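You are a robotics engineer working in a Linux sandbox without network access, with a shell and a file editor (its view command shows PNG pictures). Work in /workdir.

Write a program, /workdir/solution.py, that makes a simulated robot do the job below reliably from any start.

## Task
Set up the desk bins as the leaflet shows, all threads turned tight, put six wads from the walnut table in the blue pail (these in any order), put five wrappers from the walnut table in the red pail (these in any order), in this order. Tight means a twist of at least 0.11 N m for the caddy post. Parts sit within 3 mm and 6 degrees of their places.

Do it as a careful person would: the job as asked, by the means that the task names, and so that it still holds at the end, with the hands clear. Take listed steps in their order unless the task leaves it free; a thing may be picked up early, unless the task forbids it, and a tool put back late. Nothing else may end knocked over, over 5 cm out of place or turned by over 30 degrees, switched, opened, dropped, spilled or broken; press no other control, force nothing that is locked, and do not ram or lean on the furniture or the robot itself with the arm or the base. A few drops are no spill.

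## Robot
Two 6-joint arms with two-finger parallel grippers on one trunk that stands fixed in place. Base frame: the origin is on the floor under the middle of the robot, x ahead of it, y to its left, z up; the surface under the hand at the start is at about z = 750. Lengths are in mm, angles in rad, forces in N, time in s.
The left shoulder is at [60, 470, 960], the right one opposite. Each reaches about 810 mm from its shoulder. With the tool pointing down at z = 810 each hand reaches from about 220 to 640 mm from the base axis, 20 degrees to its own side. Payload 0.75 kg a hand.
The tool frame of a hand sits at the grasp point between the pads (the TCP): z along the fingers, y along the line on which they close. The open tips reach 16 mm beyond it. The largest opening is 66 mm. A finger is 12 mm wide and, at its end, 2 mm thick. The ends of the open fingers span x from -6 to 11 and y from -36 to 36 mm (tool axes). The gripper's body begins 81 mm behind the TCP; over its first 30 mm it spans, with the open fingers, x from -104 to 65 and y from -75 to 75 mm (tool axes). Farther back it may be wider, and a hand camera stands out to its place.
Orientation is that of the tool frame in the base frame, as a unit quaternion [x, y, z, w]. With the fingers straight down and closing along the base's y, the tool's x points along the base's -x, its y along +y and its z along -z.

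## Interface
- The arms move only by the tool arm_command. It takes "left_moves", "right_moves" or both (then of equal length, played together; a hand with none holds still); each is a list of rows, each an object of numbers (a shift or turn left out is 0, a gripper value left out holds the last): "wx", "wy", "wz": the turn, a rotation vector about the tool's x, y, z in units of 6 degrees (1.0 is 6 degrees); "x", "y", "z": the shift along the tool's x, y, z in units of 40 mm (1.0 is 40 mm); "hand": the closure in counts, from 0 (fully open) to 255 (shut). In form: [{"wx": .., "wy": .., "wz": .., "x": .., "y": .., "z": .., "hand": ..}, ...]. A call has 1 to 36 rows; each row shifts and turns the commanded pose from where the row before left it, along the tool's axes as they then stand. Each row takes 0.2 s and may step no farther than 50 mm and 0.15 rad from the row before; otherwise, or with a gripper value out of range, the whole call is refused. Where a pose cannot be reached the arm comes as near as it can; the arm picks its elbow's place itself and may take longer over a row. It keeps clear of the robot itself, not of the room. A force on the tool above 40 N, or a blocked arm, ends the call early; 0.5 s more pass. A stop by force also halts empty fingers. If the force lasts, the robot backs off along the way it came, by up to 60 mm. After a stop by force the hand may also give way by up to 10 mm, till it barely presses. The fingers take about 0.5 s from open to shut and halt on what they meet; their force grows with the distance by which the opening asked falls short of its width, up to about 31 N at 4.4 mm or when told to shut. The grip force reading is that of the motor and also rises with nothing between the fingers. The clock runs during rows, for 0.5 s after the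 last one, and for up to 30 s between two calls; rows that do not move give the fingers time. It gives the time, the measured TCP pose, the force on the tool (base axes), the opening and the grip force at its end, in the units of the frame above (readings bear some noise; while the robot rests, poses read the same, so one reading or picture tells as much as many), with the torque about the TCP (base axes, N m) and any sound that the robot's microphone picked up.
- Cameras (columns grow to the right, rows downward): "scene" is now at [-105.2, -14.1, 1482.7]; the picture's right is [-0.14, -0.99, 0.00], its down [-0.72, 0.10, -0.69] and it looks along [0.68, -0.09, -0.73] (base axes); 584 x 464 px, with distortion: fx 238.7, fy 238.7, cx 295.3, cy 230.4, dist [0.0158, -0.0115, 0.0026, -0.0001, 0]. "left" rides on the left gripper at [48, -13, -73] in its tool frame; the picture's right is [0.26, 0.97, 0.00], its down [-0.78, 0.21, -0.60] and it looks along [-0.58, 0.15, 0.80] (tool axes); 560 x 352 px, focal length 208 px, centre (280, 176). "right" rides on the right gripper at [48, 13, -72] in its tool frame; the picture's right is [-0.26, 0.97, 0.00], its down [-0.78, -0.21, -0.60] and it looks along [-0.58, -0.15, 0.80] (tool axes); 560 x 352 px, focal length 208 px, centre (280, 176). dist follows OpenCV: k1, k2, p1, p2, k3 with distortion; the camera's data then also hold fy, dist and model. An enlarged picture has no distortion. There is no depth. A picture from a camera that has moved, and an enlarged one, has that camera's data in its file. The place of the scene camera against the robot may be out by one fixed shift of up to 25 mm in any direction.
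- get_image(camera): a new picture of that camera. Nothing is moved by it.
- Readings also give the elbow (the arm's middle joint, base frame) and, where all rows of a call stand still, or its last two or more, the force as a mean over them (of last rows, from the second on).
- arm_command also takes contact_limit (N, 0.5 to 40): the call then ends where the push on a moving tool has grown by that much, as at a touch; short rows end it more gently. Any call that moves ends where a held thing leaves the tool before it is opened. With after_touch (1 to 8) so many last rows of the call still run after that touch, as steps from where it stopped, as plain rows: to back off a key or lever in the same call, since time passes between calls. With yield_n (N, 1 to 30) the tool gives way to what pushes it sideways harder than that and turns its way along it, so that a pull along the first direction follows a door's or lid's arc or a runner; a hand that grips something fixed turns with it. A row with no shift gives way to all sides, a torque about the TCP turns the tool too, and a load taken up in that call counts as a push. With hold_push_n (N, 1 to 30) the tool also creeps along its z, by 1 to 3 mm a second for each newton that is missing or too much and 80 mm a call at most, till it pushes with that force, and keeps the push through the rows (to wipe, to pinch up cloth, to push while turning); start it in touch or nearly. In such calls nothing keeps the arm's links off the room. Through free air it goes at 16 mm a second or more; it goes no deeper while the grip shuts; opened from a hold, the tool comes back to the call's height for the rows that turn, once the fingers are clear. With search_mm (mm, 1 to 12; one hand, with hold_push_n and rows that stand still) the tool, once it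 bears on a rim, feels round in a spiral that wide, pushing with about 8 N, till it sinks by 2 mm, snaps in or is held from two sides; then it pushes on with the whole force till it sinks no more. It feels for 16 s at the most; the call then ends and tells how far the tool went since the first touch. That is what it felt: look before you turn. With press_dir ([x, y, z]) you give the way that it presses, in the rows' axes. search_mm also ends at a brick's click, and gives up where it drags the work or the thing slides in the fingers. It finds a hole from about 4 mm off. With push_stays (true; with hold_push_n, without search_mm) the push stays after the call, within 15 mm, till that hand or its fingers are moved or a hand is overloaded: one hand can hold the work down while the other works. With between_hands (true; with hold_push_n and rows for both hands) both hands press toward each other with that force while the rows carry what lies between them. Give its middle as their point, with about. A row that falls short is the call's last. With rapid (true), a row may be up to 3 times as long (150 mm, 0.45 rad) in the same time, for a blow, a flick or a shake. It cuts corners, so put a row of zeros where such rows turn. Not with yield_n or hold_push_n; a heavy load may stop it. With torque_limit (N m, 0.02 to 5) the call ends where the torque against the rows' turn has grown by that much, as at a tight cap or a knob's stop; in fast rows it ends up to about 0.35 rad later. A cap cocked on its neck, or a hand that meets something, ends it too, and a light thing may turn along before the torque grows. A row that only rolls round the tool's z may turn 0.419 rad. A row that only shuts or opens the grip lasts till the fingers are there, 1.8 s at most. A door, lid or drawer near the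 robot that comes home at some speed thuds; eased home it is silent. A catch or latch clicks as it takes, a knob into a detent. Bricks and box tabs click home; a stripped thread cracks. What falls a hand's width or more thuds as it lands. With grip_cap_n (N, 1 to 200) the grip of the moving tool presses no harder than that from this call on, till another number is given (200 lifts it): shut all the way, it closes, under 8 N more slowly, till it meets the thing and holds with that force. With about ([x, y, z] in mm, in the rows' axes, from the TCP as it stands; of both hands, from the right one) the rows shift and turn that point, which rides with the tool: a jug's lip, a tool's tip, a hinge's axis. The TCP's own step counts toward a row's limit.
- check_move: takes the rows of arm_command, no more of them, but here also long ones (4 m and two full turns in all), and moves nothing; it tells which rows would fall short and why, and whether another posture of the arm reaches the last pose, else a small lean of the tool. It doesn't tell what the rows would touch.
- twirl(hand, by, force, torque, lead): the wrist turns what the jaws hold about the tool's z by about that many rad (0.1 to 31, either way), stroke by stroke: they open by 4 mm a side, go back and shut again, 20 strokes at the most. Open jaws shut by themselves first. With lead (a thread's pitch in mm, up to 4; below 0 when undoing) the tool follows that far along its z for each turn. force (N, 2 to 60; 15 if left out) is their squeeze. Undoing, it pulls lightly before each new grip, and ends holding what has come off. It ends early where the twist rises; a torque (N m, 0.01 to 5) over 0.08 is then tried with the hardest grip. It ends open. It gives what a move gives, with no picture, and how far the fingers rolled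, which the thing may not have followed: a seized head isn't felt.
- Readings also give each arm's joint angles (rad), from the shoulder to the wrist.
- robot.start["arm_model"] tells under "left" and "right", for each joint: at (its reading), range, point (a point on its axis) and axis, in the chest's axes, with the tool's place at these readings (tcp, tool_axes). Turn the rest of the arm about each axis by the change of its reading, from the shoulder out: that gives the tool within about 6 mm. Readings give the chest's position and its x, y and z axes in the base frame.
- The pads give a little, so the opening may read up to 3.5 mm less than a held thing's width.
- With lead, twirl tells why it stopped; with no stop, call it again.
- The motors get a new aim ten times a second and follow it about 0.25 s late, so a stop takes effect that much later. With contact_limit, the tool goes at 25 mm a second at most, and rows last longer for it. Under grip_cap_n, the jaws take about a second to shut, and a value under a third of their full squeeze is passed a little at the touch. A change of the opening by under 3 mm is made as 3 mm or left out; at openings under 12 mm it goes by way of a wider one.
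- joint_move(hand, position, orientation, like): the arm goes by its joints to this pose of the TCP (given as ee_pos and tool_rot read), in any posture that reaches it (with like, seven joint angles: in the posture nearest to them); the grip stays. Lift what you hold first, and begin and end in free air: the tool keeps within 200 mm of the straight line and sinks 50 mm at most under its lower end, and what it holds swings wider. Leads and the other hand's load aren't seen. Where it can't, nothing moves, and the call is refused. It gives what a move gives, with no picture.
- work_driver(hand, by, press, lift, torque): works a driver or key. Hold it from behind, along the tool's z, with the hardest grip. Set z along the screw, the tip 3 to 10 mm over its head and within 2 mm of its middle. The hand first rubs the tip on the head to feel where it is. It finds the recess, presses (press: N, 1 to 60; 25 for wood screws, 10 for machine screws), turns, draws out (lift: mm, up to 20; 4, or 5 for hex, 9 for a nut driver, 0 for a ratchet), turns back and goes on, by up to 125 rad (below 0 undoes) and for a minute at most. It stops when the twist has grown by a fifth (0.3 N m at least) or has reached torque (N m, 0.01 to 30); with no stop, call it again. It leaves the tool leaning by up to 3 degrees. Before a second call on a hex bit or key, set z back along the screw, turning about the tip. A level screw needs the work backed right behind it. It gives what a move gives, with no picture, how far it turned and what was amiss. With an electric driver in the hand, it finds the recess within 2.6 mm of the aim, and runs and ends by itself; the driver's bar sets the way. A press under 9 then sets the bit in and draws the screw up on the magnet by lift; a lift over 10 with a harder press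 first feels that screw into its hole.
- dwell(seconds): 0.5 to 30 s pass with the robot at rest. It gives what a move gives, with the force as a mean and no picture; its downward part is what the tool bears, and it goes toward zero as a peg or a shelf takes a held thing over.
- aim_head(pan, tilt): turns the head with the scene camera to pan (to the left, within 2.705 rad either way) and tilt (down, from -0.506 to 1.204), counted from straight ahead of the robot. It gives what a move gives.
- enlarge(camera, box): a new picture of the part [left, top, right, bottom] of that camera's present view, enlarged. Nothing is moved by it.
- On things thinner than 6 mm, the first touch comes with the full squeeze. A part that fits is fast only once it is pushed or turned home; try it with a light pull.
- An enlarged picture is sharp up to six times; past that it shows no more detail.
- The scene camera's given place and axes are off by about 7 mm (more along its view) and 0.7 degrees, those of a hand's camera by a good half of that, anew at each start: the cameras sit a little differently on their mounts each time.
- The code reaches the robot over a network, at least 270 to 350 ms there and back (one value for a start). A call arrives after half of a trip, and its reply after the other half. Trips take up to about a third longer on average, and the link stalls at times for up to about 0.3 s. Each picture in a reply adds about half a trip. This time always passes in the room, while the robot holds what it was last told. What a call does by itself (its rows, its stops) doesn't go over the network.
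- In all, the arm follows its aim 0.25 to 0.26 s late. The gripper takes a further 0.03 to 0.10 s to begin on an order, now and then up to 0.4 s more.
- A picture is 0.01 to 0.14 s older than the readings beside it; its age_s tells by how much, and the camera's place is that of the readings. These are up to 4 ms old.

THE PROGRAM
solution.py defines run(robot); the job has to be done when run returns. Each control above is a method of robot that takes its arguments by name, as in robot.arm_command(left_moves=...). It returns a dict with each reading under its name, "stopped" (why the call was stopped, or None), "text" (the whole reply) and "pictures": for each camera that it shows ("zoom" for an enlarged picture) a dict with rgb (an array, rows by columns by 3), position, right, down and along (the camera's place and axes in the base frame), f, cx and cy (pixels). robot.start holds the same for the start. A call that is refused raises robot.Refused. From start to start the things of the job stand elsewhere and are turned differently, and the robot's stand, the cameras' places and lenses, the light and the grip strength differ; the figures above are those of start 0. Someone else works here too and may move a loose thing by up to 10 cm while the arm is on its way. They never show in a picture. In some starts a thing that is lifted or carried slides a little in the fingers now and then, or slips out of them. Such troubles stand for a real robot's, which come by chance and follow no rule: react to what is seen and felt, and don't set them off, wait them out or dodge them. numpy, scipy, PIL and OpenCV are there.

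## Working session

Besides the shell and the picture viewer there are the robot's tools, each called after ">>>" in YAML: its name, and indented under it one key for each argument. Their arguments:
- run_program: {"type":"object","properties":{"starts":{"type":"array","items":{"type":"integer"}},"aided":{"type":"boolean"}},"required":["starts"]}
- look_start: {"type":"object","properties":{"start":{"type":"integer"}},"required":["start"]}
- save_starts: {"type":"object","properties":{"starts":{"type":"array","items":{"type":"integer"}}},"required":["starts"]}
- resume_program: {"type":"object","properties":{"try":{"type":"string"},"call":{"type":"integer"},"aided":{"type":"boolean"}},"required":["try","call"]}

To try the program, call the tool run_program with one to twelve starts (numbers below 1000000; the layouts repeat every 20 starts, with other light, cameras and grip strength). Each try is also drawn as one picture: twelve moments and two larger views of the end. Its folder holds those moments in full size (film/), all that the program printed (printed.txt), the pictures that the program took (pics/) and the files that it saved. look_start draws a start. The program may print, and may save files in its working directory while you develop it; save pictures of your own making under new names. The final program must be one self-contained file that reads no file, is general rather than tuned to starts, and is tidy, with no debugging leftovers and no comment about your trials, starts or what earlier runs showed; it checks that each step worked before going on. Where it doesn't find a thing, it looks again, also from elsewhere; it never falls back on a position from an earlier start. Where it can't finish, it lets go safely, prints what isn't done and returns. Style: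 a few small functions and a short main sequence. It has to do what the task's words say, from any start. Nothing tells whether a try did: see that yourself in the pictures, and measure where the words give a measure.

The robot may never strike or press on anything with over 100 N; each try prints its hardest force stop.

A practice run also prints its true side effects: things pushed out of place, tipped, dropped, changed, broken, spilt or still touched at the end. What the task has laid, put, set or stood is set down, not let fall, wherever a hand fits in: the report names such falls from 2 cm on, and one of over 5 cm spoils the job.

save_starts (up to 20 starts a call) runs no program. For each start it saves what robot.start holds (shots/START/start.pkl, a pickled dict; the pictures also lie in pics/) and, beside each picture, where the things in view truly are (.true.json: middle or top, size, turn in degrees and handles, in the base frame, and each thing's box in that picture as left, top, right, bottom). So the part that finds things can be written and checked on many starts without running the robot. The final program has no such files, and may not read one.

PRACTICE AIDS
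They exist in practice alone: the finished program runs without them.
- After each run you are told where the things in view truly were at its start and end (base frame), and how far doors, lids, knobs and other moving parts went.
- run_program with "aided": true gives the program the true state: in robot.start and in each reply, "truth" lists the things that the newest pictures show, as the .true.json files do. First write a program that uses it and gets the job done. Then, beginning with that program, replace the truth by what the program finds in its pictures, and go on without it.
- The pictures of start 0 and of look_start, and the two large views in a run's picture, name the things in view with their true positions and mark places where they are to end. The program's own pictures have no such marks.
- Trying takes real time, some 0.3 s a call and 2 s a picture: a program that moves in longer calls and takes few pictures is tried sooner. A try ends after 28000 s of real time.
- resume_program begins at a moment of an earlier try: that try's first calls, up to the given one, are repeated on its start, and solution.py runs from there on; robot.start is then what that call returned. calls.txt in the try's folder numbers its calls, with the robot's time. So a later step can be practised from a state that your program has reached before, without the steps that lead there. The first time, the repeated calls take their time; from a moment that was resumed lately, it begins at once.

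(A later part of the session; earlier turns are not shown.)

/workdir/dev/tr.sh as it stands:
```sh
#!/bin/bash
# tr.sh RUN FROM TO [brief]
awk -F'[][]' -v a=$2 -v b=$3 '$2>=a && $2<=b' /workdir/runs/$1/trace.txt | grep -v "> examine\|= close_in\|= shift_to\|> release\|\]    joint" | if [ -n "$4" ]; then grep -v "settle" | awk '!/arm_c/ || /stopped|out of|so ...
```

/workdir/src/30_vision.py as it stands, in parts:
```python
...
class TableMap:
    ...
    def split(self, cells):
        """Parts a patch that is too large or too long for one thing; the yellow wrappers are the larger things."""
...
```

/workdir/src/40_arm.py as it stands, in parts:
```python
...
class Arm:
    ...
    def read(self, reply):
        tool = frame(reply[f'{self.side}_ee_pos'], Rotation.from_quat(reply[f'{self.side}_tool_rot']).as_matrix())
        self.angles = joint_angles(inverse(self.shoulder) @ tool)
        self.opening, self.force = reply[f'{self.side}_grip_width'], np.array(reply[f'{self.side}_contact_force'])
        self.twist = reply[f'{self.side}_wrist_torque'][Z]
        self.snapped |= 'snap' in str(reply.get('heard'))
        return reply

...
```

```bash
cd /workdir && grep -n "checkpoint" runs/095_start195/trace.txt | head -20; W=175 dev/tr.sh 095_start195 255 400 | grep -v "enlar\|trim\|fit caddy"
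```

```text
15:[26] checkpoint find the things 26
45:[58] checkpoint calibrate the arms 58
371:[245] checkpoint bring the caddy within reach 245
401:[277] checkpoint calibrate the arms finely 277
537:[350] checkpoint trouble 350
724:[396] checkpoint trouble 396
780:[405] checkpoint trouble 405
836:[414] checkpoint trouble 414
892:[423] checkpoint trouble 423
948:[432] checkpoint trouble 432
1004:[441] checkpoint trouble 441
1060:[450] checkpoint trouble 450
1116:[459] checkpoint trouble 459
1242:[490] checkpoint trouble 490
1311:[510] checkpoint trouble 510
1554:[604] checkpoint screw the post tight 604
1616:[645] checkpoint set the caddy straight 645
1656:[668] checkpoint trouble 668
1689:[693] checkpoint trouble 693
1751:[740] checkpoint trouble 740
[256] arm_c l n=22 p=[ 283.7 519. 1080. ] F=[3.1 0.5 0.1] w=66.1 T=0.0 t=485.1
[261] > calibrate right 9 40
[262] arm_c r n=36 p=[169. -64.6 961.2] F=[-0.8 -0.2 1.2] w=66.1 T=-0.07 t=497.1
[264] arm_c r n=24 p=[ 318.7 -193.6 925.2] F=[ 2. 2. -0.9] w=66.1 T=0.05 t=503.5
[266] arm_c r n=17 p=[ 466.1 -169.7 949.4] F=[-8.3 -3.4 -0.1] w=66.1 T=-0.06 t=508.4
[268] arm_c r n=13 p=[ 285.1 -167.1 972.9] F=[ 3.5 2.9 -0.7] w=66.1 T=0.12 t=512.5
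[270] arm_c r n=16 p=[221.4 -94. 872.2] F=[-0.8 -3.2 1.4] w=66.1 T=-0.06 t=517.1
[272] arm_c r n=15 p=[ 278.1 -518.9 1075.7] F=[ 0.6 1. -2.6] w=66.1 T=-0.04 t=521.5
[277] checkpoint calibrate the arms finely 277
[277] STEP screw the post tight
[277] > pick_for post . right a(12, 4, 4)
[277] > close_in right post . <[ 0. 0. 92.] y-15.0 t0.0>
[278] arm_c r n=22 p=[ 468.1 -293.7 916.3] F=[-0.3 0.5 1.3] w=66.1 T=0.03 t=530.9
[279] fit post <[ 468.1 -295.2 758. ] y-0.0 t0.0> d [-0.5 -1. 0. 0. -0. -0. ] share 0.83
[279] = examine right post -> True 0.0s
[280] arm_c r n=1 p=[ 468. -294.2 913.9] F=[ 0.2 -0.7 1.5] w=45.1 T=-0.04 t=533.6
[281] arm_c r n=3 p=[ 468.1 -294.2 877.1] F=[1.7 0.2 1.7] w=45.1 T=0.0 t=535.3
[281] settle [-0.2 -0. -1.3 -0.1 -0. 0.1] -> [-0.2 -0. -1.3 -0.1 -0. 0.1] 0
[282] arm_c r n=4 {'contact_limit': 10} p=[ 466.9 -294.5 849.8] F=[-0.1 0.1 1.3] w=45.1 T=0.05 t=537.2
[283] arm_c r n=1 {'grip_cap_n': 200} p=[ 467. -294.9 849. ] F=[1.5 0.7 6.2] w=20.6 T=0.03 t=539.0
[284] arm_c r n=5 p=[ 466.1 -295.6 861. ] F=[ 0.2 0.1 -3.3] w=20.6 T=-0.03 t=540.8
[285] arm_c r n=6 p=[ 465.6 -295.1 911.6] F=[ 0. -0.1 -3.6] w=20.6 T=0.03 t=542.9
[285] > put_in right <[357. 0.1 766. ] y45.2 t0.0> 10.50
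[286] arm_c r n=13 p=[354.8 0.1 882.6] F=[-0.2 0.5 1.2] w=20.6 T=-0.01 t=546.4
[288] fit post <[356.9 -0.3 792.4] y45.0 t0.4> d [0.5 0.2 0.3 0.4 0.2 0. ] share 0.88
[291] arm_c r n=1 p=[353.6 0.6 869.1] F=[0.7 0. 1. ] w=20.6 T=-0.03 t=549.7
[291] settle [ 0.5 -0.1 0. -0.1 0. 0.1] -> [ 0.5 -0.1 0. -0.1 0. 0.1] 0
[292] arm_c r n=4 p=[354.5 0.7 861.6] F=[ 1.2 2.4 13.4] w=20.6 T=0.03 t=551.6
[293] arm_c r n=2 p=[354.5 0.7 861.6] F=[ 2.6 1.2 14.2] w=20.6 T=0.0 t=552.9
[293] is_down post False 9.1<9.0 [ 1.7 0.5 9. 0.3 -0.2 -0.1] w 20.6
[294] arm_c r n=6 p=[352.9 -0.2 865.2] F=[-0.6 -0.3 -2.7] w=20.6 T=0.0 t=555.0
[295] arm_c r n=3 p=[352.9 -0.4 873.5] F=[-1. 1.3 -2.9] w=20.6 T=-0.01 t=556.5
[297] fit post <[354.9 -2.3 784.8] y45.3 t0.7> d [-1. -0.1 -2.1 0.2 0. -0. ] share 0.87
[300] arm_c r n=2 p=[351. -1.6 869.5] F=[5.8 8.4 0.8] w=20.6 T=0.0 t=560.0
[301] arm_c r n=11 p=[350.3 -1.1 869.8] F=[ 0.6 -1.2 -0.2] w=20.6 T=0.0 t=563.1
[301] settle [ 1.3 -0.5 0.5 0.2 -0.1 0.1] -> [ 0.6 -0. 0.8 0.3 0. -0.2] 1
[302] arm_c r n=6 p=[351.7 -1.5 861.5] F=[ 1. -0.1 6.5] w=20.6 T=0.01 t=565.2
[303] arm_c r n=2 p=[351.8 -1.3 861.5] F=[-1.1 -3.1 6.8] w=20.6 T=0.05 t=566.5
[303] is_down post False 9.1<9.0 [ 1.4 -0.2 9. 0.2 -0.3 -0.1] w 20.6
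[304] arm_c r n=5 p=[349.1 -2. 865. ] F=[-0.3 -1.1 -4. ] w=20.6 T=0.0 t=568.3
[305] arm_c r n=4 p=[348.5 -2.4 874. ] F=[ 1.6 2. -3.2] w=20.6 T=0.0 t=570.0
[307] fit post <[351. -4. 785.] y44.7 t0.6> d [-1.5 -0.2 -2.5 0.2 0.1 0. ] share 0.90
[310] arm_c r n=2 p=[346.2 -4.2 870.2] F=[4.5 7.1 2.7] w=20.6 T=0.02 t=573.5
[311] arm_c r n=11 p=[343.9 -3. 870.6] F=[-1.9 -3.2 -0.1] w=20.6 T=-0.01 t=576.6
[311] settle [ 1.9 -1.4 1.2 0. -0.2 0.2] -> [-0.3 -0.2 1.6 -0. -0.1 0.2] 1
[312] arm_c r n=6 p=[346.7 -0.2 869.9] F=[ 0.3 0.9 18.4] w=20.6 T=0.0 t=578.7
[313] arm_c r n=5 p=[346.7 -0.3 869.9] F=[ 1. 1.7 20. ] w=20.6 T=-0.02 t=580.7
[313] is_down post False 17.8<9.0 [ 1.8 4.3 17.4 1.3 -1. -0.1] w 20.6
[314] arm_c r n=5 p=[345.7 -2.2 870.3] F=[-2.4 -5. 2.1] w=20.6 T=0.02 t=582.5
[315] arm_c r n=5 p=[344. -4.7 872.8] F=[ 0.8 -0.1 -2.8] w=20.6 T=-0.01 t=584.4
[316] arm_c r n=1 p=[348.6 -4.3 877.8] F=[-4. -6.7 -1.5] w=20.6 T=0.0 t=585.4
[318] fit post <[349.4 -9.6 786.9] y43.5 t2.3> d [-3.6 -4.6 -4.3 -2.2 -0.4 -0. ] share 0.77
[318] fit post <[349.1 -10.1 787.5] y43.5 t2.8> d [-2.1 -4.3 -0.6 -2.6 0.4 -0. ] share 0.88
[318] fit post <[347.4 -10.3 789.4] y43.4 t4.8> d [ 1.5 -1.5 1.3 -1.4 -0.4 0. ] share 0.93
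[318] fit post <[356.5 -3.1 786.5] y43.7 t4.8> d [-0.1 -0.2 -2.1 0.1 -1. 0. ] share 0.21
[318] fit post <[340.9 -10.7 790. ] y43.5 t7.1> d [ 0.4 1.1 1.6 0.4 -1.1 -0. ] share 0.77
[318] fit post <[362.4 0.5 787.1] y43.9 t8.3> d [ 0.5 0.5 -2.3 -0.2 -0.7 0. ] share 0.24
[318] fit post <[335.2 -11.4 788.8] y43.7 t10.6> d [ 0.1 3.2 -0.5 1.6 -0.9 -0. ] share 0.63
[318] fit post <[367.3 3. 787.9] y44.1 t11.9> d [ 0.3 0.1 -2.9 -0.2 -0.2 0. ] share 0.23
[318] fit post <[329. -16.6 793.7] y44.2 t18.7> d [1.7 2.3 2.5 0.3 0.8 0. ] share 0.43
[318] fit post <[373.1 9. 794.4] y44.6 t17.8> d [-1.6 1.8 0.9 -0. -0.1 -0. ] share 0.23
[318] fit post <[351.9 -10.2 783.2] y43.5 t2.8> d [ 0.6 -4.3 0.1 -2.5 -0.7 -0. ] share 0.82
[318] fit post <[345.4 -10.6 784.3] y43.4 t4.3> d [-0.4 -1.7 1.2 -1. -0.7 0. ] share 0.82
[318] fit post <[355.6 -3.3 781.6] y43.7 t5.3> d [-1. -0.3 -2. 0.7 -1.4 -0. ] share 0.21
[318] fit post <[342.1 -10.8 786.5] y43.5 t7.0> d [ 1.6 1. 3. 0.2 -1.2 -0. ] share 0.68
[318] fit post <[362.9 0.2 787.6] y43.7 t7.3> d [1. 0.3 3.1 0.4 0.8 0. ] share 0.22
[318] fit post <[334.8 -11.8 783.4] y43.8 t11.1> d [-0.4 2.9 -0.8 1.6 -0.4 0. ] share 0.55
[318] fit post <[365.5 3.1 787. ] y44.2 t12.8> d [-1.6 0.3 1.2 0.2 -1.1 -0. ] share 0.20
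[318] fit post <[329.1 -17.1 788.3] y44.2 t19.3> d [1.7 1.9 2. 0. 1.2 0. ] share 0.41
[318] fit post <[373.9 7.6 789.3] y44.5 t17.0> d [-0.9 0.5 0.8 -0.3 0.7 0. ] share 0.23
[318] fit post <[350.1 -10.1 780.3] y43.5 t2.4> d [-1.2 -4.1 2.2 -2.2 -0.5 0. ] share 0.68
[318] fit post <[346.4 -10.4 780.7] y43.6 t5.0> d [ 0.4 -1.4 2.6 0.2 1. 0. ] share 0.67
[318] fit post <[354.8 -3.6 776.5] y43.7 t5.2> d [-1.8 -0.5 -2.1 0.2 -1.4 0. ] share 0.22
[318] fit post <[342.3 -11.3 776.1] y43.5 t7.7> d [ 1.7 0.6 -2.4 0.4 -0.4 -0. ] share 0.70
[318] fit post <[363. -0.6 778. ] y43.8 t8.4> d [ 1.1 -0.4 -1.5 0.7 -0.4 -0. ] share 0.25
[318] fit post <[336.2 -12.2 775.7] y43.9 t11.7> d [ 1. 2.6 -3.6 1.5 0.1 -0. ] share 0.62
[318] fit post <[365.9 3.4 781.8] y44.0 t11.9> d [-1.3 0.7 1. 0.4 0.1 -0. ] share 0.18
[318] fit post <[328.2 -17.6 784.4] y43.7 t17.8> d [ 0.8 1.5 3.2 -0.3 -0.7 0. ] share 0.41
[318] fit post <[374. 6.6 784.6] y44.7 t17.7> d [-0.8 -0.4 1.1 -0.3 -0. -0. ] share 0.22
[318] fit post <[351.2 -10.1 773.7] y43.5 t1.4> d [-0.1 -4. 0.5 -0.7 1. -0. ] share 0.55
[318] fit post <[346. -11.1 771. ] y43.5 t4.6> d [ 0.1 -2. -2.1 -0.8 -0. 0. ] share 0.75
[318] fit post <[356. -4. 773.8] y43.6 t5.8> d [-0.6 -0.8 0.2 1.6 -1.3 -0. ] share 0.33
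[318] fit post <[342.3 -11.2 773.9] y43.8 t8.6> d [ 1.8 0.8 0.4 1.2 1. -0. ] share 0.67
[318] fit post <[361.8 -0.4 774.1] y43.8 t9.2> d [-0.2 -0.1 -0.3 1.3 -0.9 -0. ] share 0.34
[318] fit post <[335.8 -12.2 774.1] y43.8 t11.2> d [ 0.6 2.7 -0.2 1.7 -0.3 -0. ] share 0.63
[318] fit post <[368.4 4.3 775.9] y43.9 t12.6> d [ 1.3 1.6 0.1 1.2 -0.2 -0. ] share 0.27
[318] fit post <[328.2 -18.8 777.1] y43.8 t18.3> d [ 0.8 0.4 0.8 -0.6 -0.3 0. ] share 0.47
[318] fit post <[376.1 7.6 777.7] y44.5 t17.7> d [ 1.3 0.7 -0.8 0.2 0.3 -0. ] share 0.32
[318] fit post <[353. -10.3 767.3] y43.5 t1.5> d [ 1.7 -4.1 -0.9 -0.9 0.8 0. ] share 0.58
[318] fit post <[345.8 -11.3 766.3] y43.5 t4.4> d [-0.2 -2.1 -1.8 -0.7 -0.3 0. ] share 0.76
[318] fit post <[358.4 -2.6 769.7] y43.6 t4.3> d [ 1.7 0.6 1.1 1.1 0.1 -0. ] share 0.28
[318] fit post <[341.3 -11.7 770.1] y43.6 t7.6> d [ 0.6 0.4 1.7 0.5 -0.4 -0. ] share 0.72
[318] fit post <[361.2 0. 768.4] y43.8 t9.2> d [-0.8 0.4 -1.1 1.4 -0.8 -0. ] share 0.37
[318] fit post <[335.7 -14.4 766.4] y43.6 t12.5> d [ 0.4 0.6 -2.8 -0.3 0.2 0. ] share 0.45
[318] fit post <[367.9 2.3 771.2] y44.0 t11.8> d [ 0.7 -0.3 0.4 0.5 0.2 -0. ] share 0.27
[318] fit post <[327.7 -19.7 772.2] y43.6 t18.3> d [ 0.3 -0.4 0.9 -1. -0.5 -0. ] share 0.41
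[318] fit post <[375.7 7.6 774.6] y44.4 t17.5> d [ 0.9 0.8 1.1 0.2 0.4 -0. ] share 0.28
[321] arm_c r n=1 p=[346.1 -6.6 869.8] F=[2.8 5.5 3. ] w=20.6 T=0.0 t=590.3
[322] arm_c r n=11 p=[345.7 -7.1 869.8] F=[-0.3 0.4 1.3] w=20.6 T=0.0 t=593.4
[323] arm_c r n=11 p=[345.7 -6.7 869.8] F=[-3.3 -4.5 0.7] w=20.6 T=-0.01 t=596.4
[324] arm_c r n=11 p=[345.7 -6.5 869.8] F=[-2.6 -4.8 1.9] w=20.6 T=0.0 t=599.5
[324] settle [ 1. -0.3 1.9 -0. -0.1 -0.2] -> [ 0.6 -0.2 1.9 -0. -0.1 -0.1] 3
[325] arm_c r n=6 p=[350.6 -3.4 869.4] F=[ 1.4 0.4 20.2] w=20.6 T=-0.05 t=601.5
[326] arm_c r n=6 p=[350.9 -3.4 869.3] F=[-2.1 -4.1 19.1] w=20.6 T=0.04 t=603.7
[326] is_down post False 18.4<9.0 [ 4.5 2. 18. 1.4 -1.1 -0.2] w 20.6
[327] arm_c r n=5 p=[349.1 -4.5 869.4] F=[-1.3 -4.6 2.8] w=20.6 T=0.04 t=605.6
[328] arm_c r n=4 p=[343.3 -7.1 869.8] F=[ 2.8 3.5 -1. ] w=20.6 T=0.05 t=607.3
[329] arm_c r n=1 p=[346.7 -2.9 879.4] F=[-2.6 -4.9 -1. ] w=20.6 T=0.03 t=608.4
[331] fit post <[349. -3.9 790.6] y43.7 t0.4> d [-2.8 -1.2 -3.4 -0.5 0. 0. ] share 0.82
[334] arm_c r n=1 p=[345.2 -5.8 869.2] F=[2.9 5.2 4.5] w=20.6 T=-0.01 t=611.6
[335] arm_c r n=11 p=[344.8 -6. 869.3] F=[-2.3 -4.2 2.2] w=20.6 T=0.05 t=614.7
[336] arm_c r n=11 p=[344.6 -6.5 869.3] F=[-3.7 -5.8 1.4] w=20.6 T=0.03 t=617.8
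[336] settle [0.2 1.6 0.5 0.1 0.1 0. ] -> [-0.4 0.9 0.6 0.1 -0.1 0.3] 2
[337] arm_c r n=6 p=[350.6 -3.7 868.9] F=[ 0.6 1.6 20.3] w=20.6 T=-0.01 t=620.0
[338] arm_c r n=5 p=[350.5 -3.7 868.9] F=[ 0.6 0.5 19.7] w=20.6 T=-0.03 t=621.8
[338] is_down post False 17.1<9.0 [ 3.8 2.9 16.7 1.5 -0.9 -0.3] w 20.6
[339] arm_c r n=6 p=[346.3 -7.3 869.4] F=[-1.2 -2.3 1.1] w=20.6 T=-0.01 t=623.8
[340] arm_c r n=3 p=[344.2 -9.3 871.5] F=[-0.5 -1.9 -2.4] w=20.6 T=-0.02 t=625.3
[341] arm_c r n=2 p=[347.3 -4.2 871. ] F=[-2.8 -5.5 -1.4] w=20.6 T=0.01 t=626.5
[343] fit post <[346.6 -7.1 780.6] y43.6 t1.5> d [-3.6 -1.5 -4.2 -0.7 0.1 0. ] share 0.85
[346] arm_c r n=1 p=[348. -3.6 869.2] F=[2.8 4.2 5.6] w=20.6 T=0.01 t=629.7
[346] settle [ 0.8 -0.3 -1. -0.2 0.3 -0. ] -> [ 0.8 -0.3 -1. -0.2 0.3 -0. ] 0
[347] arm_c r n=7 p=[352.3 -0.9 868.6] F=[ 1.6 1.9 18.2] w=20.6 T=0.02 t=632.0
[348] arm_c r n=4 p=[353.3 -0.5 868.5] F=[ 1.7 2.4 20.5] w=20.6 T=0.03 t=633.7
[348] is_down post False 15.1<9.0 [ 4.6 1.8 14.8 1.3 -1. -0.3] w 20.6
[349] arm_c r n=7 p=[348.9 -3.5 869. ] F=[ 0.4 -0.6 -1.3] w=20.6 T=0.02 t=636.0
[350] arm_c r n=3 p=[346.4 -5.9 871.2] F=[ 0. -0.4 -3.2] w=20.6 T=0.01 t=637.5
[350] ! put_in the post does not go into its place
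[350] ## trouble screw_post : the post does not go into its place
[350] checkpoint trouble 350
[350] > recover
[351] arm_c r n=1 p=[346.2 -5.6 872. ] F=[ 0. 0. -2.7] w=20.6 T=0.02 t=638.6
[352] arm_c r n=29 p=[ 286.4 -520.1 1077.3] F=[ 3.2 -0.2 0.9] w=20.6 T=-0.02 t=645.4
[356] > pick_for post . right a(12, 4, 4)
[356] > put_in right <[352.4 -3. 766. ] y43.7 t0.0> 10.50
[357] arm_c r n=28 p=[349.3 -2.1 874.3] F=[-0.3 -0.1 1.8] w=20.6 T=-0.04 t=654.9
[359] fit post <[343.7 -7.1 783.5] y43.3 t1.0> d [-6.3 -3.2 -3.2 -0.5 -0.1 0. ] share 0.51
[359] fit post <[344.3 -7.5 782.3] y43.5 t2.7> d [-4.3 -3.2 -1.1 -2.1 -1.1 -0. ] share 0.59
[359] fit post <[342.4 -7.8 783.7] y43.7 t6.9> d [-0.7 -0.6 0.1 -0.9 1.9 -0. ] share 0.82
[359] fit post <[352.9 -5.3 782.5] y43.5 t4.4> d [-1.1 -4. -1.2 -1.2 -1.4 0. ] share 0.40
[359] fit post <[339.9 -7.9 787.2] y44.0 t9.7> d [ 2.1 2.3 2.9 0.6 1.3 -0. ] share 0.97
[359] fit post <[360. -0.5 783. ] y43.7 t9.0> d [ 0.6 -2.1 -1.4 -0.6 -2.2 0. ] share 0.25
[359] fit post <[337.6 -8. 790.5] y44.4 t12.0> d [ 5.1 5.2 5.1 2.1 0.2 -0. ] share 0.85
[359] fit post <[364.1 4.7 787.3] y43.5 t10.8> d [-0.6 0.2 1.9 -0.3 0.4 -0. ] share 0.25
[359] fit post <[326.2 -17.5 788.4] y44.9 t19.1> d [ 1.6 -0.1 0.6 0.6 0.7 0. ] share 0.35
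[359] fit post <[371.9 9.9 788.9] y43.8 t17.7> d [-0.7 1.1 1.1 0.4 -0.3 0. ] share 0.22
[359] fit post <[346.9 -7.7 777.6] y43.5 t2.4> d [-1.9 -3.7 -0.9 -1.9 -0.3 -0. ] share 0.54
[359] fit post <[343.1 -7.8 782.8] y43.6 t6.2> d [-0.3 -0.8 4.2 -0.7 1.2 -0. ] share 0.82
[359] fit post <[352.6 -6.4 775.7] y43.6 t4.0> d [-1.7 -5.3 -3. -2.9 -0.7 0. ] share 0.43
[359] fit post <[338.6 -8.2 781.1] y44.0 t9.4> d [0.5 1.7 1.8 0.8 1.1 0. ] share 0.76
[359] fit post <[359.6 0.2 775.9] y43.6 t8.0> d [-0. -1.6 -3.4 -0.4 -1. 0. ] share 0.21
[359] fit post <[336.2 -8.5 780.8] y44.3 t10.9> d [ 3.5 4.4 0.4 2.5 -0.8 -0. ] share 0.69
[359] fit post <[364.6 5.4 777.3] y43.5 t11.1> d [-0.3 0.6 -3.1 0. 0.2 0. ] share 0.24
[359] fit post <[326.7 -17. 788.3] y44.6 t20.0> d [ 1.8 0.2 5.5 -1.1 0.8 0. ] share 0.38
[359] fit post <[372.1 11.8 778.6] y43.5 t17.9> d [-0.8 2.8 -4.2 1.3 -0. -0. ] share 0.25
[359] fit post <[347.5 -7.7 776.7] y43.5 t2.2> d [-1.6 -4. 3.2 -1.7 -0.5 -0. ] share 0.51
[359] fit post <[344.9 -8.2 775.2] y43.6 t5.3> d [ 1.2 -1.5 1.5 -0.6 0.3 0. ] share 0.45
[359] fit post <[352.5 -4.8 772.6] y43.5 t4.6> d [-2. -4. -1.1 -0.9 -1.6 -0. ] share 0.45
[359] fit post <[338.3 -8.4 778.3] y44.0 t9.2> d [-0. 1.3 4. 0.9 0.9 0. ] share 0.77
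[359] fit post <[358.4 1.2 772.1] y43.6 t9.1> d [-1.5 -0.9 -2.2 0.6 -1.8 -0. ] share 0.21
[359] fit post <[335.2 -9.1 773.3] y44.3 t11.1> d [ 2.2 3.5 -2.1 2.3 -0.7 -0. ] share 0.70
[359] fit post <[367.4 4.7 776.3] y43.6 t10.5> d [ 2.1 -0.3 0.9 -1. 0.4 -0. ] share 0.24
[359] fit post <[326.4 -17.8 779.9] y44.4 t19.5> d [ 1.2 -0.9 2.1 -1.2 0.2 0. ] share 0.28
[359] fit post <[372.1 11.8 775.7] y43.5 t18.7> d [-1. 2.6 -2.2 1.8 -0.6 -0. ] share 0.31
[359] fit post <[349.5 -7.7 770.6] y43.5 t2.3> d [ 0.1 -4.2 2.1 -1.8 -0.3 0. ] share 0.43
[359] fit post <[344. -8.3 772.9] y43.6 t5.1> d [ 0.1 -1.8 4.1 -0.5 0.1 -0. ] share 0.48
[359] fit post <[354.3 -3.2 765.7] y43.5 t3.9> d [-0.5 -2.6 -3.1 0.1 -0.7 0. ] share 0.39
[359] fit post <[337.8 -9. 769.4] y44.0 t8.9> d [-0.8 0.5 0.1 0.8 0.6 -0. ] share 0.69
[359] fit post <[360.1 0.5 766.4] y43.6 t8.6> d [-0.1 -1.9 -3. 0.2 -1.4 0. ] share 0.22
[359] fit post <[333.7 -9.9 765.3] y44.5 t13.0> d [ 0.4 2.5 -5.1 1.9 1.1 -0. ] share 0.77
[359] fit post <[365.2 4.5 773.6] y43.7 t11.8> d [-0.3 -0.8 3.2 -0.2 -0.7 -0. ] share 0.21
[359] fit post <[327.5 -15.4 778.5] y44.7 t19.6> d [ 2. 1.3 5.7 -0.3 0.8 -0. ] share 0.37
[359] fit post <[371.3 11.5 775.1] y43.7 t17.5> d [-2.1 2. 2.3 0.5 -0. 0. ] share 0.37
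[359] fit post <[350.8 -7.1 765.6] y43.5 t2.2> d [ 1.1 -3.8 2.1 -1.5 0.2 0. ] share 0.48
[359] fit post <[343.4 -8.9 761.6] y43.6 t5.2> d [-0.9 -2.7 -2.1 -0.4 0.3 0. ] share 0.43
[359] fit post <[353.5 -2.7 761.2] y43.5 t4.6> d [-1.6 -2.4 -2.5 0.1 -1.4 -0. ] share 0.45
[359] fit post <[338.1 -9.3 757.5] y44.1 t9.1> d [-0.7 -0.2 -6.9 1.4 1. 0. ] share 0.50
[359] fit post <[360.1 2.4 762.3] y43.6 t10.1> d [-0.4 -0.3 -2.1 1.5 -2.5 -0. ] share 0.32
[359] fit post <[333.6 -10.3 765.6] y44.2 t11.7> d [ 0. 1.8 0.1 1.2 -0.5 -0. ] share 0.67
[359] fit post <[365.3 7.7 764.8] y43.4 t12.2> d [-0.5 2.2 -0.6 1.5 -0.3 -0. ] share 0.15
[359] fit post <[327.6 -15.8 773.1] y44.4 t18.8> d [ 1.9 0.7 5.3 -0.6 -0.3 0. ] share 0.40
[359] fit post <[373.5 13.3 766.4] y43.5 t17.6> d [-0.1 3.6 -1.5 1.2 0.3 -0. ] share 0.41
[362] arm_c r n=2 p=[345.6 -2. 869.6] F=[2.1 3.8 5.9] w=20.6 T=-0.04 t=660.4
[363] arm_c r n=11 p=[346.5 -1.5 869.6] F=[0.2 1.8 6.1] w=20.6 T=-0.07 t=663.5
[364] arm_c r n=11 p=[346.7 -2.3 869.8] F=[-1.5 -2.6 4.7] w=20.6 T=0.04 t=666.5
[365] arm_c r n=11 p=[347.7 -1.8 869.3] F=[0.8 0.4 7.1] w=20.6 T=0.01 t=669.6
[365] settle [-1.9 1.5 2.7 0.2 0.3 0. ] -> [ 0.2 1.7 2.4 0.4 -0.3 -0.1] 3
[366] arm_c r n=6 p=[352.4 -0.4 869.1] F=[ 0.1 1.4 19.8] w=20.6 T=-0.02 t=671.7
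[367] arm_c r n=6 p=[353.4 -0.1 868.8] F=[ 0.4 0.1 21.7] w=20.6 T=-0.02 t=673.7
[367] is_down post False 18.9<9.0 [ 7.6 5.8 18.5 1.6 -1.1 0. ] w 20.6
[368] arm_c r n=6 p=[352. -1.2 868.9] F=[ 0. -0.5 10.3] w=20.6 T=0.02 t=675.7
[369] arm_c r n=5 p=[348.7 -5.8 869.5] F=[1. 2.1 0.6] w=20.6 T=0.0 t=677.6
[371] fit post <[354.2 -10.5 786.2] y43.3 t1.5> d [ 0.7 -4.3 1.2 -1. -0. 0. ] share 0.45
[371] fit post <[351. -10.9 783.4] y43.2 t2.4> d [-1.2 -4.2 1.7 -1.7 -1.3 -0. ] share 0.47
[371] fit post <[345.4 -10.7 778.9] y43.3 t5.5> d [-1.6 -1.2 -2.7 -0.8 0.4 -0. ] share 0.80
[371] fit post <[356.2 -3.5 783.7] y43.3 t2.9> d [-1.2 0.4 1.5 -0.2 0.3 -0. ] share 0.41
[371] fit post <[342. -10.8 783.7] y43.5 t8.3> d [ 0.3 1.5 1.7 0.9 -0. -0. ] share 1.01
[371] fit post <[361.2 -0. 781.1] y43.4 t7.8> d [-1.4 1.1 -2. 0.4 -0.4 -0. ] share 0.33
[371] fit post <[338.7 -10.8 788.6] y43.8 t11.1> d [ 2.2 4.3 5.9 2.4 -0.7 0. ] share 0.90
[371] fit post <[365.8 5.4 780.9] y43.3 t12.6> d [-2. 3.8 -3.5 2. -0.3 -0. ] share 0.34
[371] fit post <[330.5 -18.6 790.5] y44.5 t18.0> d [ 1.6 0.7 5.8 2. 0.1 -0. ] share 0.56
[371] fit post <[375.1 9. 783.2] y43.7 t17.1> d [-0.1 3.3 -3.9 0.7 0.5 -0. ] share 0.34
[371] fit post <[351.6 -11.2 769.7] y43.2 t2.5> d [-1.6 -5. -7.2 -1.9 -0. 0. ] share 0.66
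[371] fit post <[348.4 -11.2 774.4] y43.2 t4.3> d [ 0.4 -2.2 -2.4 -0.3 -0.8 0. ] share 0.58
[371] fit post <[357.3 -3.6 780.7] y43.3 t2.9> d [-1.2 -0.2 3.4 -0.3 0.2 -0. ] share 0.36
[371] fit post <[340.8 -10.7 785.7] y43.7 t9.8> d [-1.9 1.1 8.6 0.7 1.6 0. ] share 0.91
[371] fit post <[363.4 0.3 777.1] y43.4 t7.3> d [-0.2 0.9 -1.1 0. -0. 0. ] share 0.29
[371] fit post <[338.1 -14.8 776. ] y43.4 t11.2> d [ 0.5 -0.2 -1.9 0. -1.8 -0. ] share 0.52
[371] fit post <[366.8 5.4 781.4] y43.4 t12.3> d [-1.9 3.3 1.9 1.6 -0.2 -0. ] share 0.35
[371] fit post <[329.5 -16.7 783.6] y44.4 t18.4> d [-0.4 2. 3.8 1.2 0.3 -0. ] share 0.48
[371] fit post <[375.8 9.1 783.4] y43.8 t17.5> d [-0.4 2.9 1.2 0.8 0.2 -0. ] share 0.34
[371] fit post <[352.3 -11.3 768.7] y43.2 t2.3> d [-1.9 -5.6 -3.3 -1.8 -0.5 0. ] share 0.69
[371] fit post <[348.9 -11.2 773.5] y43.2 t4.7> d [-0.1 -2.7 1.6 -0.7 -0.5 0. ] share 0.52
[371] fit post <[360.1 -2.3 772.3] y43.3 t2.0> d [ 0.6 0.6 -0.2 -0.5 1.1 -0. ] share 0.33
[371] fit post <[344.6 -10.7 779.6] y43.5 t8.3> d [ 0.8 0.6 7.4 0.8 -0.1 0. ] share 0.80
[371] fit post <[366.3 1.8 772.6] y43.3 t5.9> d [ 1.7 1.8 -0.8 -0.1 1.5 -0. ] share 0.38
[371] fit post <[339.7 -14.9 772.4] y43.5 t13.3> d [ 1.1 -0.8 -0.6 -0.8 0.2 0. ] share 0.50
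[371] fit post <[368.1 5.9 776.3] y43.4 t11.8> d [-1.7 3.2 1.7 1.3 0.2 -0. ] share 0.32
[371] fit post <[330.3 -16.4 776. ] y44.1 t17.4> d [-0.6 1.8 1. 1.2 -0.9 0. ] share 0.42
[371] fit post <[376.6 9.8 777.3] y43.7 t17.3> d [-0.6 3.2 -0.1 0.8 0.5 -0. ] share 0.32
[371] fit post <[354.9 -3.8 769. ] y43.3 t0.3> d [-0.4 1.4 1.9 0.3 -0.8 -0. ] share 0.37
[371] fit post <[349.3 -11. 772.4] y43.3 t6.4> d [-0.7 -3. 5.3 -1.2 1.3 0. ] share 0.80
[371] fit post <[360.6 -1.4 768.6] y43.3 t3.5> d [ 0.1 0.9 1. 0.4 -0.1 0. ] share 0.38
[371] fit post <[343.9 -12.1 766.6] y43.3 t8.1> d [-0.8 -1.4 -0.8 -0.4 -1. -0. ] share 0.63
[371] fit post <[367.1 2.2 771.5] y43.3 t5.8> d [ 1.5 1.7 3. -0.5 1.5 0. ] share 0.37
[371] fit post <[339.1 -14.2 767.8] y43.6 t13.4> d [-0.5 -0.7 -0.3 -0.6 0.5 0. ] share 0.56
[371] fit post <[369.4 6. 766.8] y43.5 t10.7> d [-1.3 2.9 -3. 0.2 0.7 -0. ] share 0.37
[371] fit post <[331.2 -16.7 768.5] y44.2 t17.4> d [-0.7 1. -1.5 1.3 -0.8 0. ] share 0.48
[371] fit post <[377. 10.9 766.6] y43.7 t18.7> d [-1.3 3.7 -5.9 1.7 -0.7 -0. ] share 0.32
[371] fit post <[353.6 -1.8 762.6] y43.3 t0.9> d [-2.6 2.8 0.4 1.2 -1.1 -0. ] share 0.41
[371] fit post <[354.1 -11.4 764.8] y43.3 t5.7> d [ 3.1 -3.9 2.7 -0.4 0.9 0. ] share 0.56
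[371] fit post <[361.5 -0.8 759.8] y43.3 t4.0> d [-0. 1. -3. 0.8 -0.4 -0. ] share 0.37
[371] fit post <[345.1 -12.2 758.2] y43.4 t8.1> d [-0.7 -1.9 -4.4 0.2 -0.6 -0. ] share 0.57
[371] fit post <[367.4 2.4 769.3] y43.3 t6.6> d [ 0.7 1.5 5.7 -0.1 0.8 -0. ] share 0.38
[371] fit post <[339.2 -13.4 766.6] y43.6 t13.2> d [-1.4 -0.4 3.3 -0.4 0.2 0. ] share 0.62
[371] fit post <[371.5 6. 763.1] y43.4 t11.0> d [-0.2 2.3 -1.8 0.6 0.7 -0. ] share 0.31
[371] fit post <[332.5 -16.6 766. ] y44.2 t17.4> d [-0.4 0.6 0.9 1.5 -0.7 0. ] share 0.50
[371] fit post <[378.4 11.2 763.9] y43.6 t18.5> d [-0.9 3.4 -3.7 2. -0.2 0. ] share 0.30
[374] arm_c r n=3 p=[344.4 -6.8 868.4] F=[1.1 2.7 8.9] w=20.6 T=-0.07 t=682.8
[375] arm_c r n=11 p=[345.1 -5.7 868.5] F=[ 1.1 2.7 11.5] w=20.6 T=-0.08 t=685.9
[376] arm_c r n=11 p=[345.4 -5.5 868.5] F=[ 1.1 2.5 10.5] w=20.6 T=-0.07 t=688.9
[377] arm_c r n=11 p=[344.5 -6.5 868.2] F=[ 0.9 0.2 12.4] w=20.6 T=-0.06 t=692.0
[377] settle [ 1.2 -0.5 3.2 0.4 0.1 -0.3] -> [ 1.3 -0.2 3. 0.4 -0.1 -0.2] 3
[378] arm_c r n=6 p=[348.6 -3.2 867.2] F=[ 1.5 -0.8 23.5] w=20.6 T=-0.08 t=694.0
[379] arm_c r n=5 p=[349.3 -3.5 866.8] F=[ 3.1 4.2 27.4] w=20.6 T=-0.08 t=695.8
[379] is_down post False 18.7<9.0 [ 5.2 2.1 18.3 1.6 -1.4 -0. ] w 20.6
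[380] arm_c r n=6 p=[347.1 -4.3 866.9] F=[ 0. -0.6 12.6] w=20.6 T=0.06 t=698.0
[381] arm_c r n=4 p=[340.6 -8.9 863.8] F=[ 1.7 3.6 -1.4] w=20.6 T=0.03 t=699.7
[382] arm_c r n=1 p=[343.7 -9.3 866.5] F=[-1.4 -4.4 -0.9] w=20.6 T=0.08 t=700.7
[384] fit post <[346.7 -9.9 783. ] y43.8 t1.1> d [-1.7 0.4 -0.8 0.1 0. -0. ] share 0.34
[384] fit post <[347.2 -9.9 782.5] y43.7 t1.0> d [-1.6 -0.4 1.1 0.1 -1.2 0. ] share 0.27
[384] fit post <[341.6 -11.9 780.2] y43.7 t7.1> d [-2.1 0.3 -1.2 -1. 1.8 -0. ] share 0.54
[384] fit post <[354.6 -4. 781.5] y43.7 t3.5> d [ 0.7 2.6 -0.4 1. -0.1 0. ] share 0.45
[384] fit post <[340.6 -15.4 781.6] y43.5 t8.3> d [ 2. -0.3 -0.2 -0.3 -1.1 -0. ] share 0.85
[384] fit post <[357.1 -3.8 783.3] y44.0 t7.6> d [-1.8 0.1 0.6 0.3 -0.6 0. ] share 0.36
[384] fit post <[334. -17.4 781.7] y43.6 t11.2> d [ 0.5 0.3 -0.8 0.7 -1.8 0. ] share 0.70
[384] fit post <[362.1 -0.6 782.5] y44.3 t11.7> d [-1.9 0.5 -1.5 0.2 -0.8 0. ] share 0.27
[384] fit post <[325. -21.1 777.7] y43.8 t20.5> d [-1. 0.7 -6.7 -1.7 0.6 0. ] share 0.67
[384] fit post <[369.6 4.7 786.4] y44.8 t18.5> d [-1.6 1.8 -0.2 0.8 -1.3 0. ] share 0.31
[384] fit post <[346.5 -8.6 788.4] y43.7 t3.5> d [-3.9 0.1 11.6 -0.6 2.5 0. ] share 0.31
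[384] fit post <[342.2 -10.7 780.1] y43.7 t6.7> d [-3.1 0.8 3.4 -0.6 1.5 -0. ] share 0.56
[384] fit post <[354.6 -3.8 776.5] y43.8 t3.1> d [-0.9 2.1 -0.7 -0.1 -0.1 0. ] share 0.27
[384] fit post <[340.9 -15.3 781.2] y43.5 t8.2> d [ 0.7 -1. 4.1 -0.3 -1.3 -0. ] share 0.83
[384] fit post <[361.1 -3.7 776.7] y43.8 t7.4> d [ 0.6 -0.5 -1.4 1.4 0.3 -0. ] share 0.36
[384] fit post <[334.6 -17.5 780. ] y43.8 t11.6> d [-0.5 -0.5 2.2 0.9 -1.1 0. ] share 0.65
[384] fit post <[364.5 -0. 776. ] y44.1 t11.1> d [-1. 0.4 -3.3 0.3 -0. -0. ] share 0.35
[384] fit post <[327.4 -20.4 776.2] y43.6 t19.6> d [-0.2 0.7 -3.6 -1.6 -0.4 0. ] share 0.63
[384] fit post <[372.4 5.7 785.8] y44.6 t16.7> d [-0.4 2.1 3.9 0. 0.3 -0. ] share 0.31
[384] fit post <[352.8 -9.3 773.4] y43.6 t2.9> d [ 0.9 -1.4 1.3 -1.8 -1.2 0. ] share 0.33
[384] fit post <[343. -10.6 780. ] y43.7 t6.3> d [-3.8 0.2 8. -0.5 1.1 -0. ] share 0.51
[384] fit post <[355. -3.7 775.1] y43.8 t4.4> d [-2. 1.5 2.5 0.3 -1.5 0. ] share 0.42
[384] fit post <[341.7 -15.3 780.1] y43.5 t8.0> d [-0. -1.8 7.7 -0.5 -1.7 -0. ] share 0.84
[384] fit post <[362.5 -1.8 776.2] y44.0 t6.7> d [ 0.4 0.6 2.8 -0.6 0. -0. ] share 0.29
[384] fit post <[336.3 -17.6 772.4] y43.5 t13.4> d [-0.4 -1.4 -0.8 -1.4 -0.5 -0. ] share 0.51
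[384] fit post <[365.6 1.4 772.5] y44.0 t11.8> d [-1.5 1.1 -2.2 1.2 -0.3 0. ] share 0.27
[384] fit post <[328.8 -19.9 780.4] y44.4 t19.6> d [-0.4 0.5 5.4 0.3 0.8 -0. ] share 0.47
[384] fit post <[374.3 5.6 774.4] y44.2 t17.0> d [-0.1 1.2 -2.8 1.5 0.8 -0. ] share 0.21
[384] fit post <[353.3 -4.7 770. ] y43.7 t1.1> d [-0.2 2.6 2.6 0.2 -1.5 0. ] share 0.35
[384] fit post <[343.2 -10.6 779.7] y43.7 t6.3> d [-5.2 -0.5 12.4 -0.6 1. -0. ] share 0.48
[384] fit post <[356.4 -3.9 772.3] y43.8 t2.5> d [-2.3 0.6 4.4 -1.6 0.4 -0. ] share 0.39
[384] fit post <[343.6 -13.2 764. ] y43.5 t8.7> d [ 0.3 -0.4 -3.7 -0.5 -0.8 -0. ] share 0.24
[384] fit post <[363. -1.6 769.5] y44.0 t7.3> d [-0.6 0.1 0.8 0.2 -0.3 0. ] share 0.28
[384] fit post <[338.2 -17.2 772. ] y43.5 t12.8> d [-0. -1.6 3.5 -0.9 -0.9 -0. ] share 0.49
[384] fit post <[367.9 1.9 765.9] y43.8 t11.9> d [-0.8 0.8 -4. 2.2 0.2 -0. ] share 0.36
[384] fit post <[330.2 -19.8 774.1] y44.2 t19.4> d [-0.5 -0.2 3.8 0.1 0.4 -0. ] share 0.46
[384] fit post <[375.4 5. 774. ] y44.4 t17.6> d [-0.6 -0.1 1.4 1.4 0. -0. ] share 0.27
[384] fit post <[354. -4.3 759.6] y43.7 t1.2> d [-1.1 2.2 -3.1 -0.1 -0.1 0. ] share 0.49
[384] fit post <[351.5 -10.9 762.1] y43.5 t5.1> d [ 1.5 -1.6 -0.6 -1. -0.9 0. ] share 0.28
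[384] fit post <[358.1 -3.7 769.8] y43.8 t3.0> d [-2.1 0. 6.6 -1.4 -0.1 -0. ] share 0.40
[384] fit post <[344.4 -11.8 760.8] y43.7 t8.6> d [-0.5 0.3 -2.2 0.6 -0.2 -0. ] share 0.30
[384] fit post <[365.1 -0.7 763.4] y44.0 t6.7> d [-0.1 0.3 -0.6 -0.8 -0.1 0. ] share 0.29
[384] fit post <[339.7 -16.9 767.5] y43.7 t12.4> d [-0.1 -2.2 3.8 0. -0.8 0. ] share 0.44
[384] fit post <[370.1 2.6 767.8] y44.2 t11.4> d [-0.1 0.8 2.6 0.3 -0.3 0. ] share 0.30
[384] fit post <[331.3 -18.9 771.9] y44.1 t19.4> d [-1. -0.1 6.2 -0.2 0.3 -0. ] share 0.38
[384] fit post <[376.2 6.1 763.6] y44.4 t17.4> d [-1.3 0.2 -4.3 1.3 0.2 -0. ] share 0.25
[387] arm_c r n=3 p=[336.5 -11.8 852. ] F=[1.4 4.8 3.6] w=20.6 T=-0.03 t=705.9
[388] arm_c r n=11 p=[336.7 -12.1 851.9] F=[0.1 0.6 2.5] w=20.6 T=-0.04 t=708.9
[389] arm_c r n=11 p=[337.7 -12. 853.2] F=[-0.6 -0.4 -0.8] w=20.6 T=-0.06 t=712.0
[390] arm_c r n=11 p=[339.9 -8.6 859.1] F=[-0.5 -0.5 -1.6] w=20.6 T=-0.05 t=715.0
[390] settle [ -4.1 -4.2 -13.2 -1.4 1.1 -0.2] -> [-0.7 -1.1 -6.1 -0.8 0.5 -0.1] 3
[391] arm_c r n=5 p=[339.5 -6.4 856.4] F=[-1.7 0. 1.7] w=20.6 T=-0.08 t=716.9
[392] arm_c r n=1 p=[339.7 -6.6 854.7] F=[-0.4 1.9 0.9] w=20.6 T=-0.05 t=717.9
[392] is_down post True 6.0<9.0 [-3.8 -1.4 6. 0.4 -0.1 -0. ] w 20.6
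[392] = put_in right <[352.4 -3. 766. ] y43.7 t0.0> 10.50 -> <[350. -3.8 766. ] y43.5 t0.0> 5.7s
[393] arm_c r n=4 p=[341.9 -9. 850.1] F=[-3.6 -5.8 -0.3] w=20.6 T=0.02 t=719.6
[394] arm_c r n=10 {'torque_limit': 0.08} p=[338.4 -7.6 849.6] F=[-0.1 -1.5 0.5] w=20.6 T=0.01 t=721.9 stopped in row 7 (right hand): the torque grew by the amount asked
[395] arm_c r n=6 p=[338.5 -7.8 849.6] F=[-2.7 -3.5 -1. ] w=20.6 T=-0.02 t=724.0
[396] arm_c r n=5 p=[338.1 -10. 863.5] F=[ 0.8 1.1 -4.4] w=20.6 T=0.04 t=725.9
[396] ## trouble screw_post : the post jams on its stud
[396] checkpoint trouble 396
[396] > recover
[397] arm_c r n=1 p=[338.4 -9.3 865.1] F=[-0.1 0. -3.2] w=20.6 T=0.01 t=727.0
[398] arm_c r n=27 p=[ 283.9 -521.3 1083.4] F=[ 3.5 -0.2 0.8] w=20.6 T=0.02 t=733.3
```

```bash
cd /workdir && python3 - <<'E'
import glob,re
out=[]
for f in sorted(glob.glob('runs/0[5-9]*/trace.txt')):
    T=open(f).read()
    m=re.findall(r'is_down post (\w+) (-?[\d.]+)<([\d.]+) \[\s*(\S+)\s+(\S+)',T)
    if m: out.append((f.split('/')[1],[(a[0][0],float(a[1])) for a in m][:8]))
import numpy as np
first=np.array([o[1][0][1] for o in out])
print(len(out),np.histogram(first,np.arange(2,20.1,.5)))
for o in out:
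    if len(o[1])>1 or o[1][0][1]>8.2: print(o)
E
```

```text
159 (array([ 2,  6,  0,  8,  5, 10, 17, 58, 19,  1,  1,  1,  0,  1,  1,  1,  2,
        3,  0,  4,  1,  1,  5,  5,  3,  1,  2,  0,  0,  0,  0,  0,  1,  0,
        0,  0]), array([ 2. ,  2.5,  3. ,  3.5,  4. ,  4.5,  5. ,  5.5,  6. ,  6.5,  7. ,
        7.5,  8. ,  8.5,  9. ,  9.5, 10. , 10.5, 11. , 11.5, 12. , 12.5,
       13. , 13.5, 14. , 14.5, 15. , 15.5, 16. , 16.5, 17. , 17.5, 18. ,
       18.5, 19. , 19.5, 20. ]))
('057_start45', [('T', 13.3)])
('057_start46', [('T', 13.2)])
('057_start47', [('T', 13.1)])
('058_start48', [('T', 11.9)])
('058_start49', [('T', 10.2)])
('058_start51', [('T', 13.9)])
('058_start53', [('T', 8.7), ('F', 29.7), ('F', 23.9), ('F', 14.4)])
('058_start54', [('T', 13.6)])
('058_start55', [('T', 10.9)])
('059_start57', [('T', 10.6)])
('059_start58', [('T', 13.3)])
('059_start59', [('T', 9.9)])
('059_start60', [('T', 11.7)])
('059_start61', [('T', 11.9)])
('059_start62', [('T', 15.1)])
('059_start63', [('T', 10.8)])
('064_start54', [('T', 12.8)])
('064_start56', [('T', 11.6)])
('064_start57', [('T', 10.3)])
('064_start58', [('T', 14.4)])
('064_start59', [('T', 15.0)])
('064_start60', [('T', 13.6)])
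('064_start63', [('T', 13.1)])
('066_start58', [('F', 14.2), ('T', 4.6)])
('070_start70', [('F', 18.2), ('F', 16.6), ('T', 5.1)])
('079_start103', [('F', 13.8), ('T', 7.0)])
('086_start138', [('F', 14.2), ('T', 4.3)])
('090_start159', [('F', 12.2), ('F', 8.4), ('F', 20.3), ('F', 16.7), ('F', 15.9), ('F', 14.9), ('F', 13.9), ('F', 14.8)])
('090_start166', [('F', 13.7), ('T', 5.2)])
('092_start174', [('F', 14.5), ('F', 13.0), ('F', 14.2), ('T', 6.1)])
('095_start195', [('F', 9.1), ('F', 9.1), ('F', 17.8), ('F', 18.4), ('F', 17.1), ('F', 15.1), ('F', 18.9), ('F', 18.7)])
```

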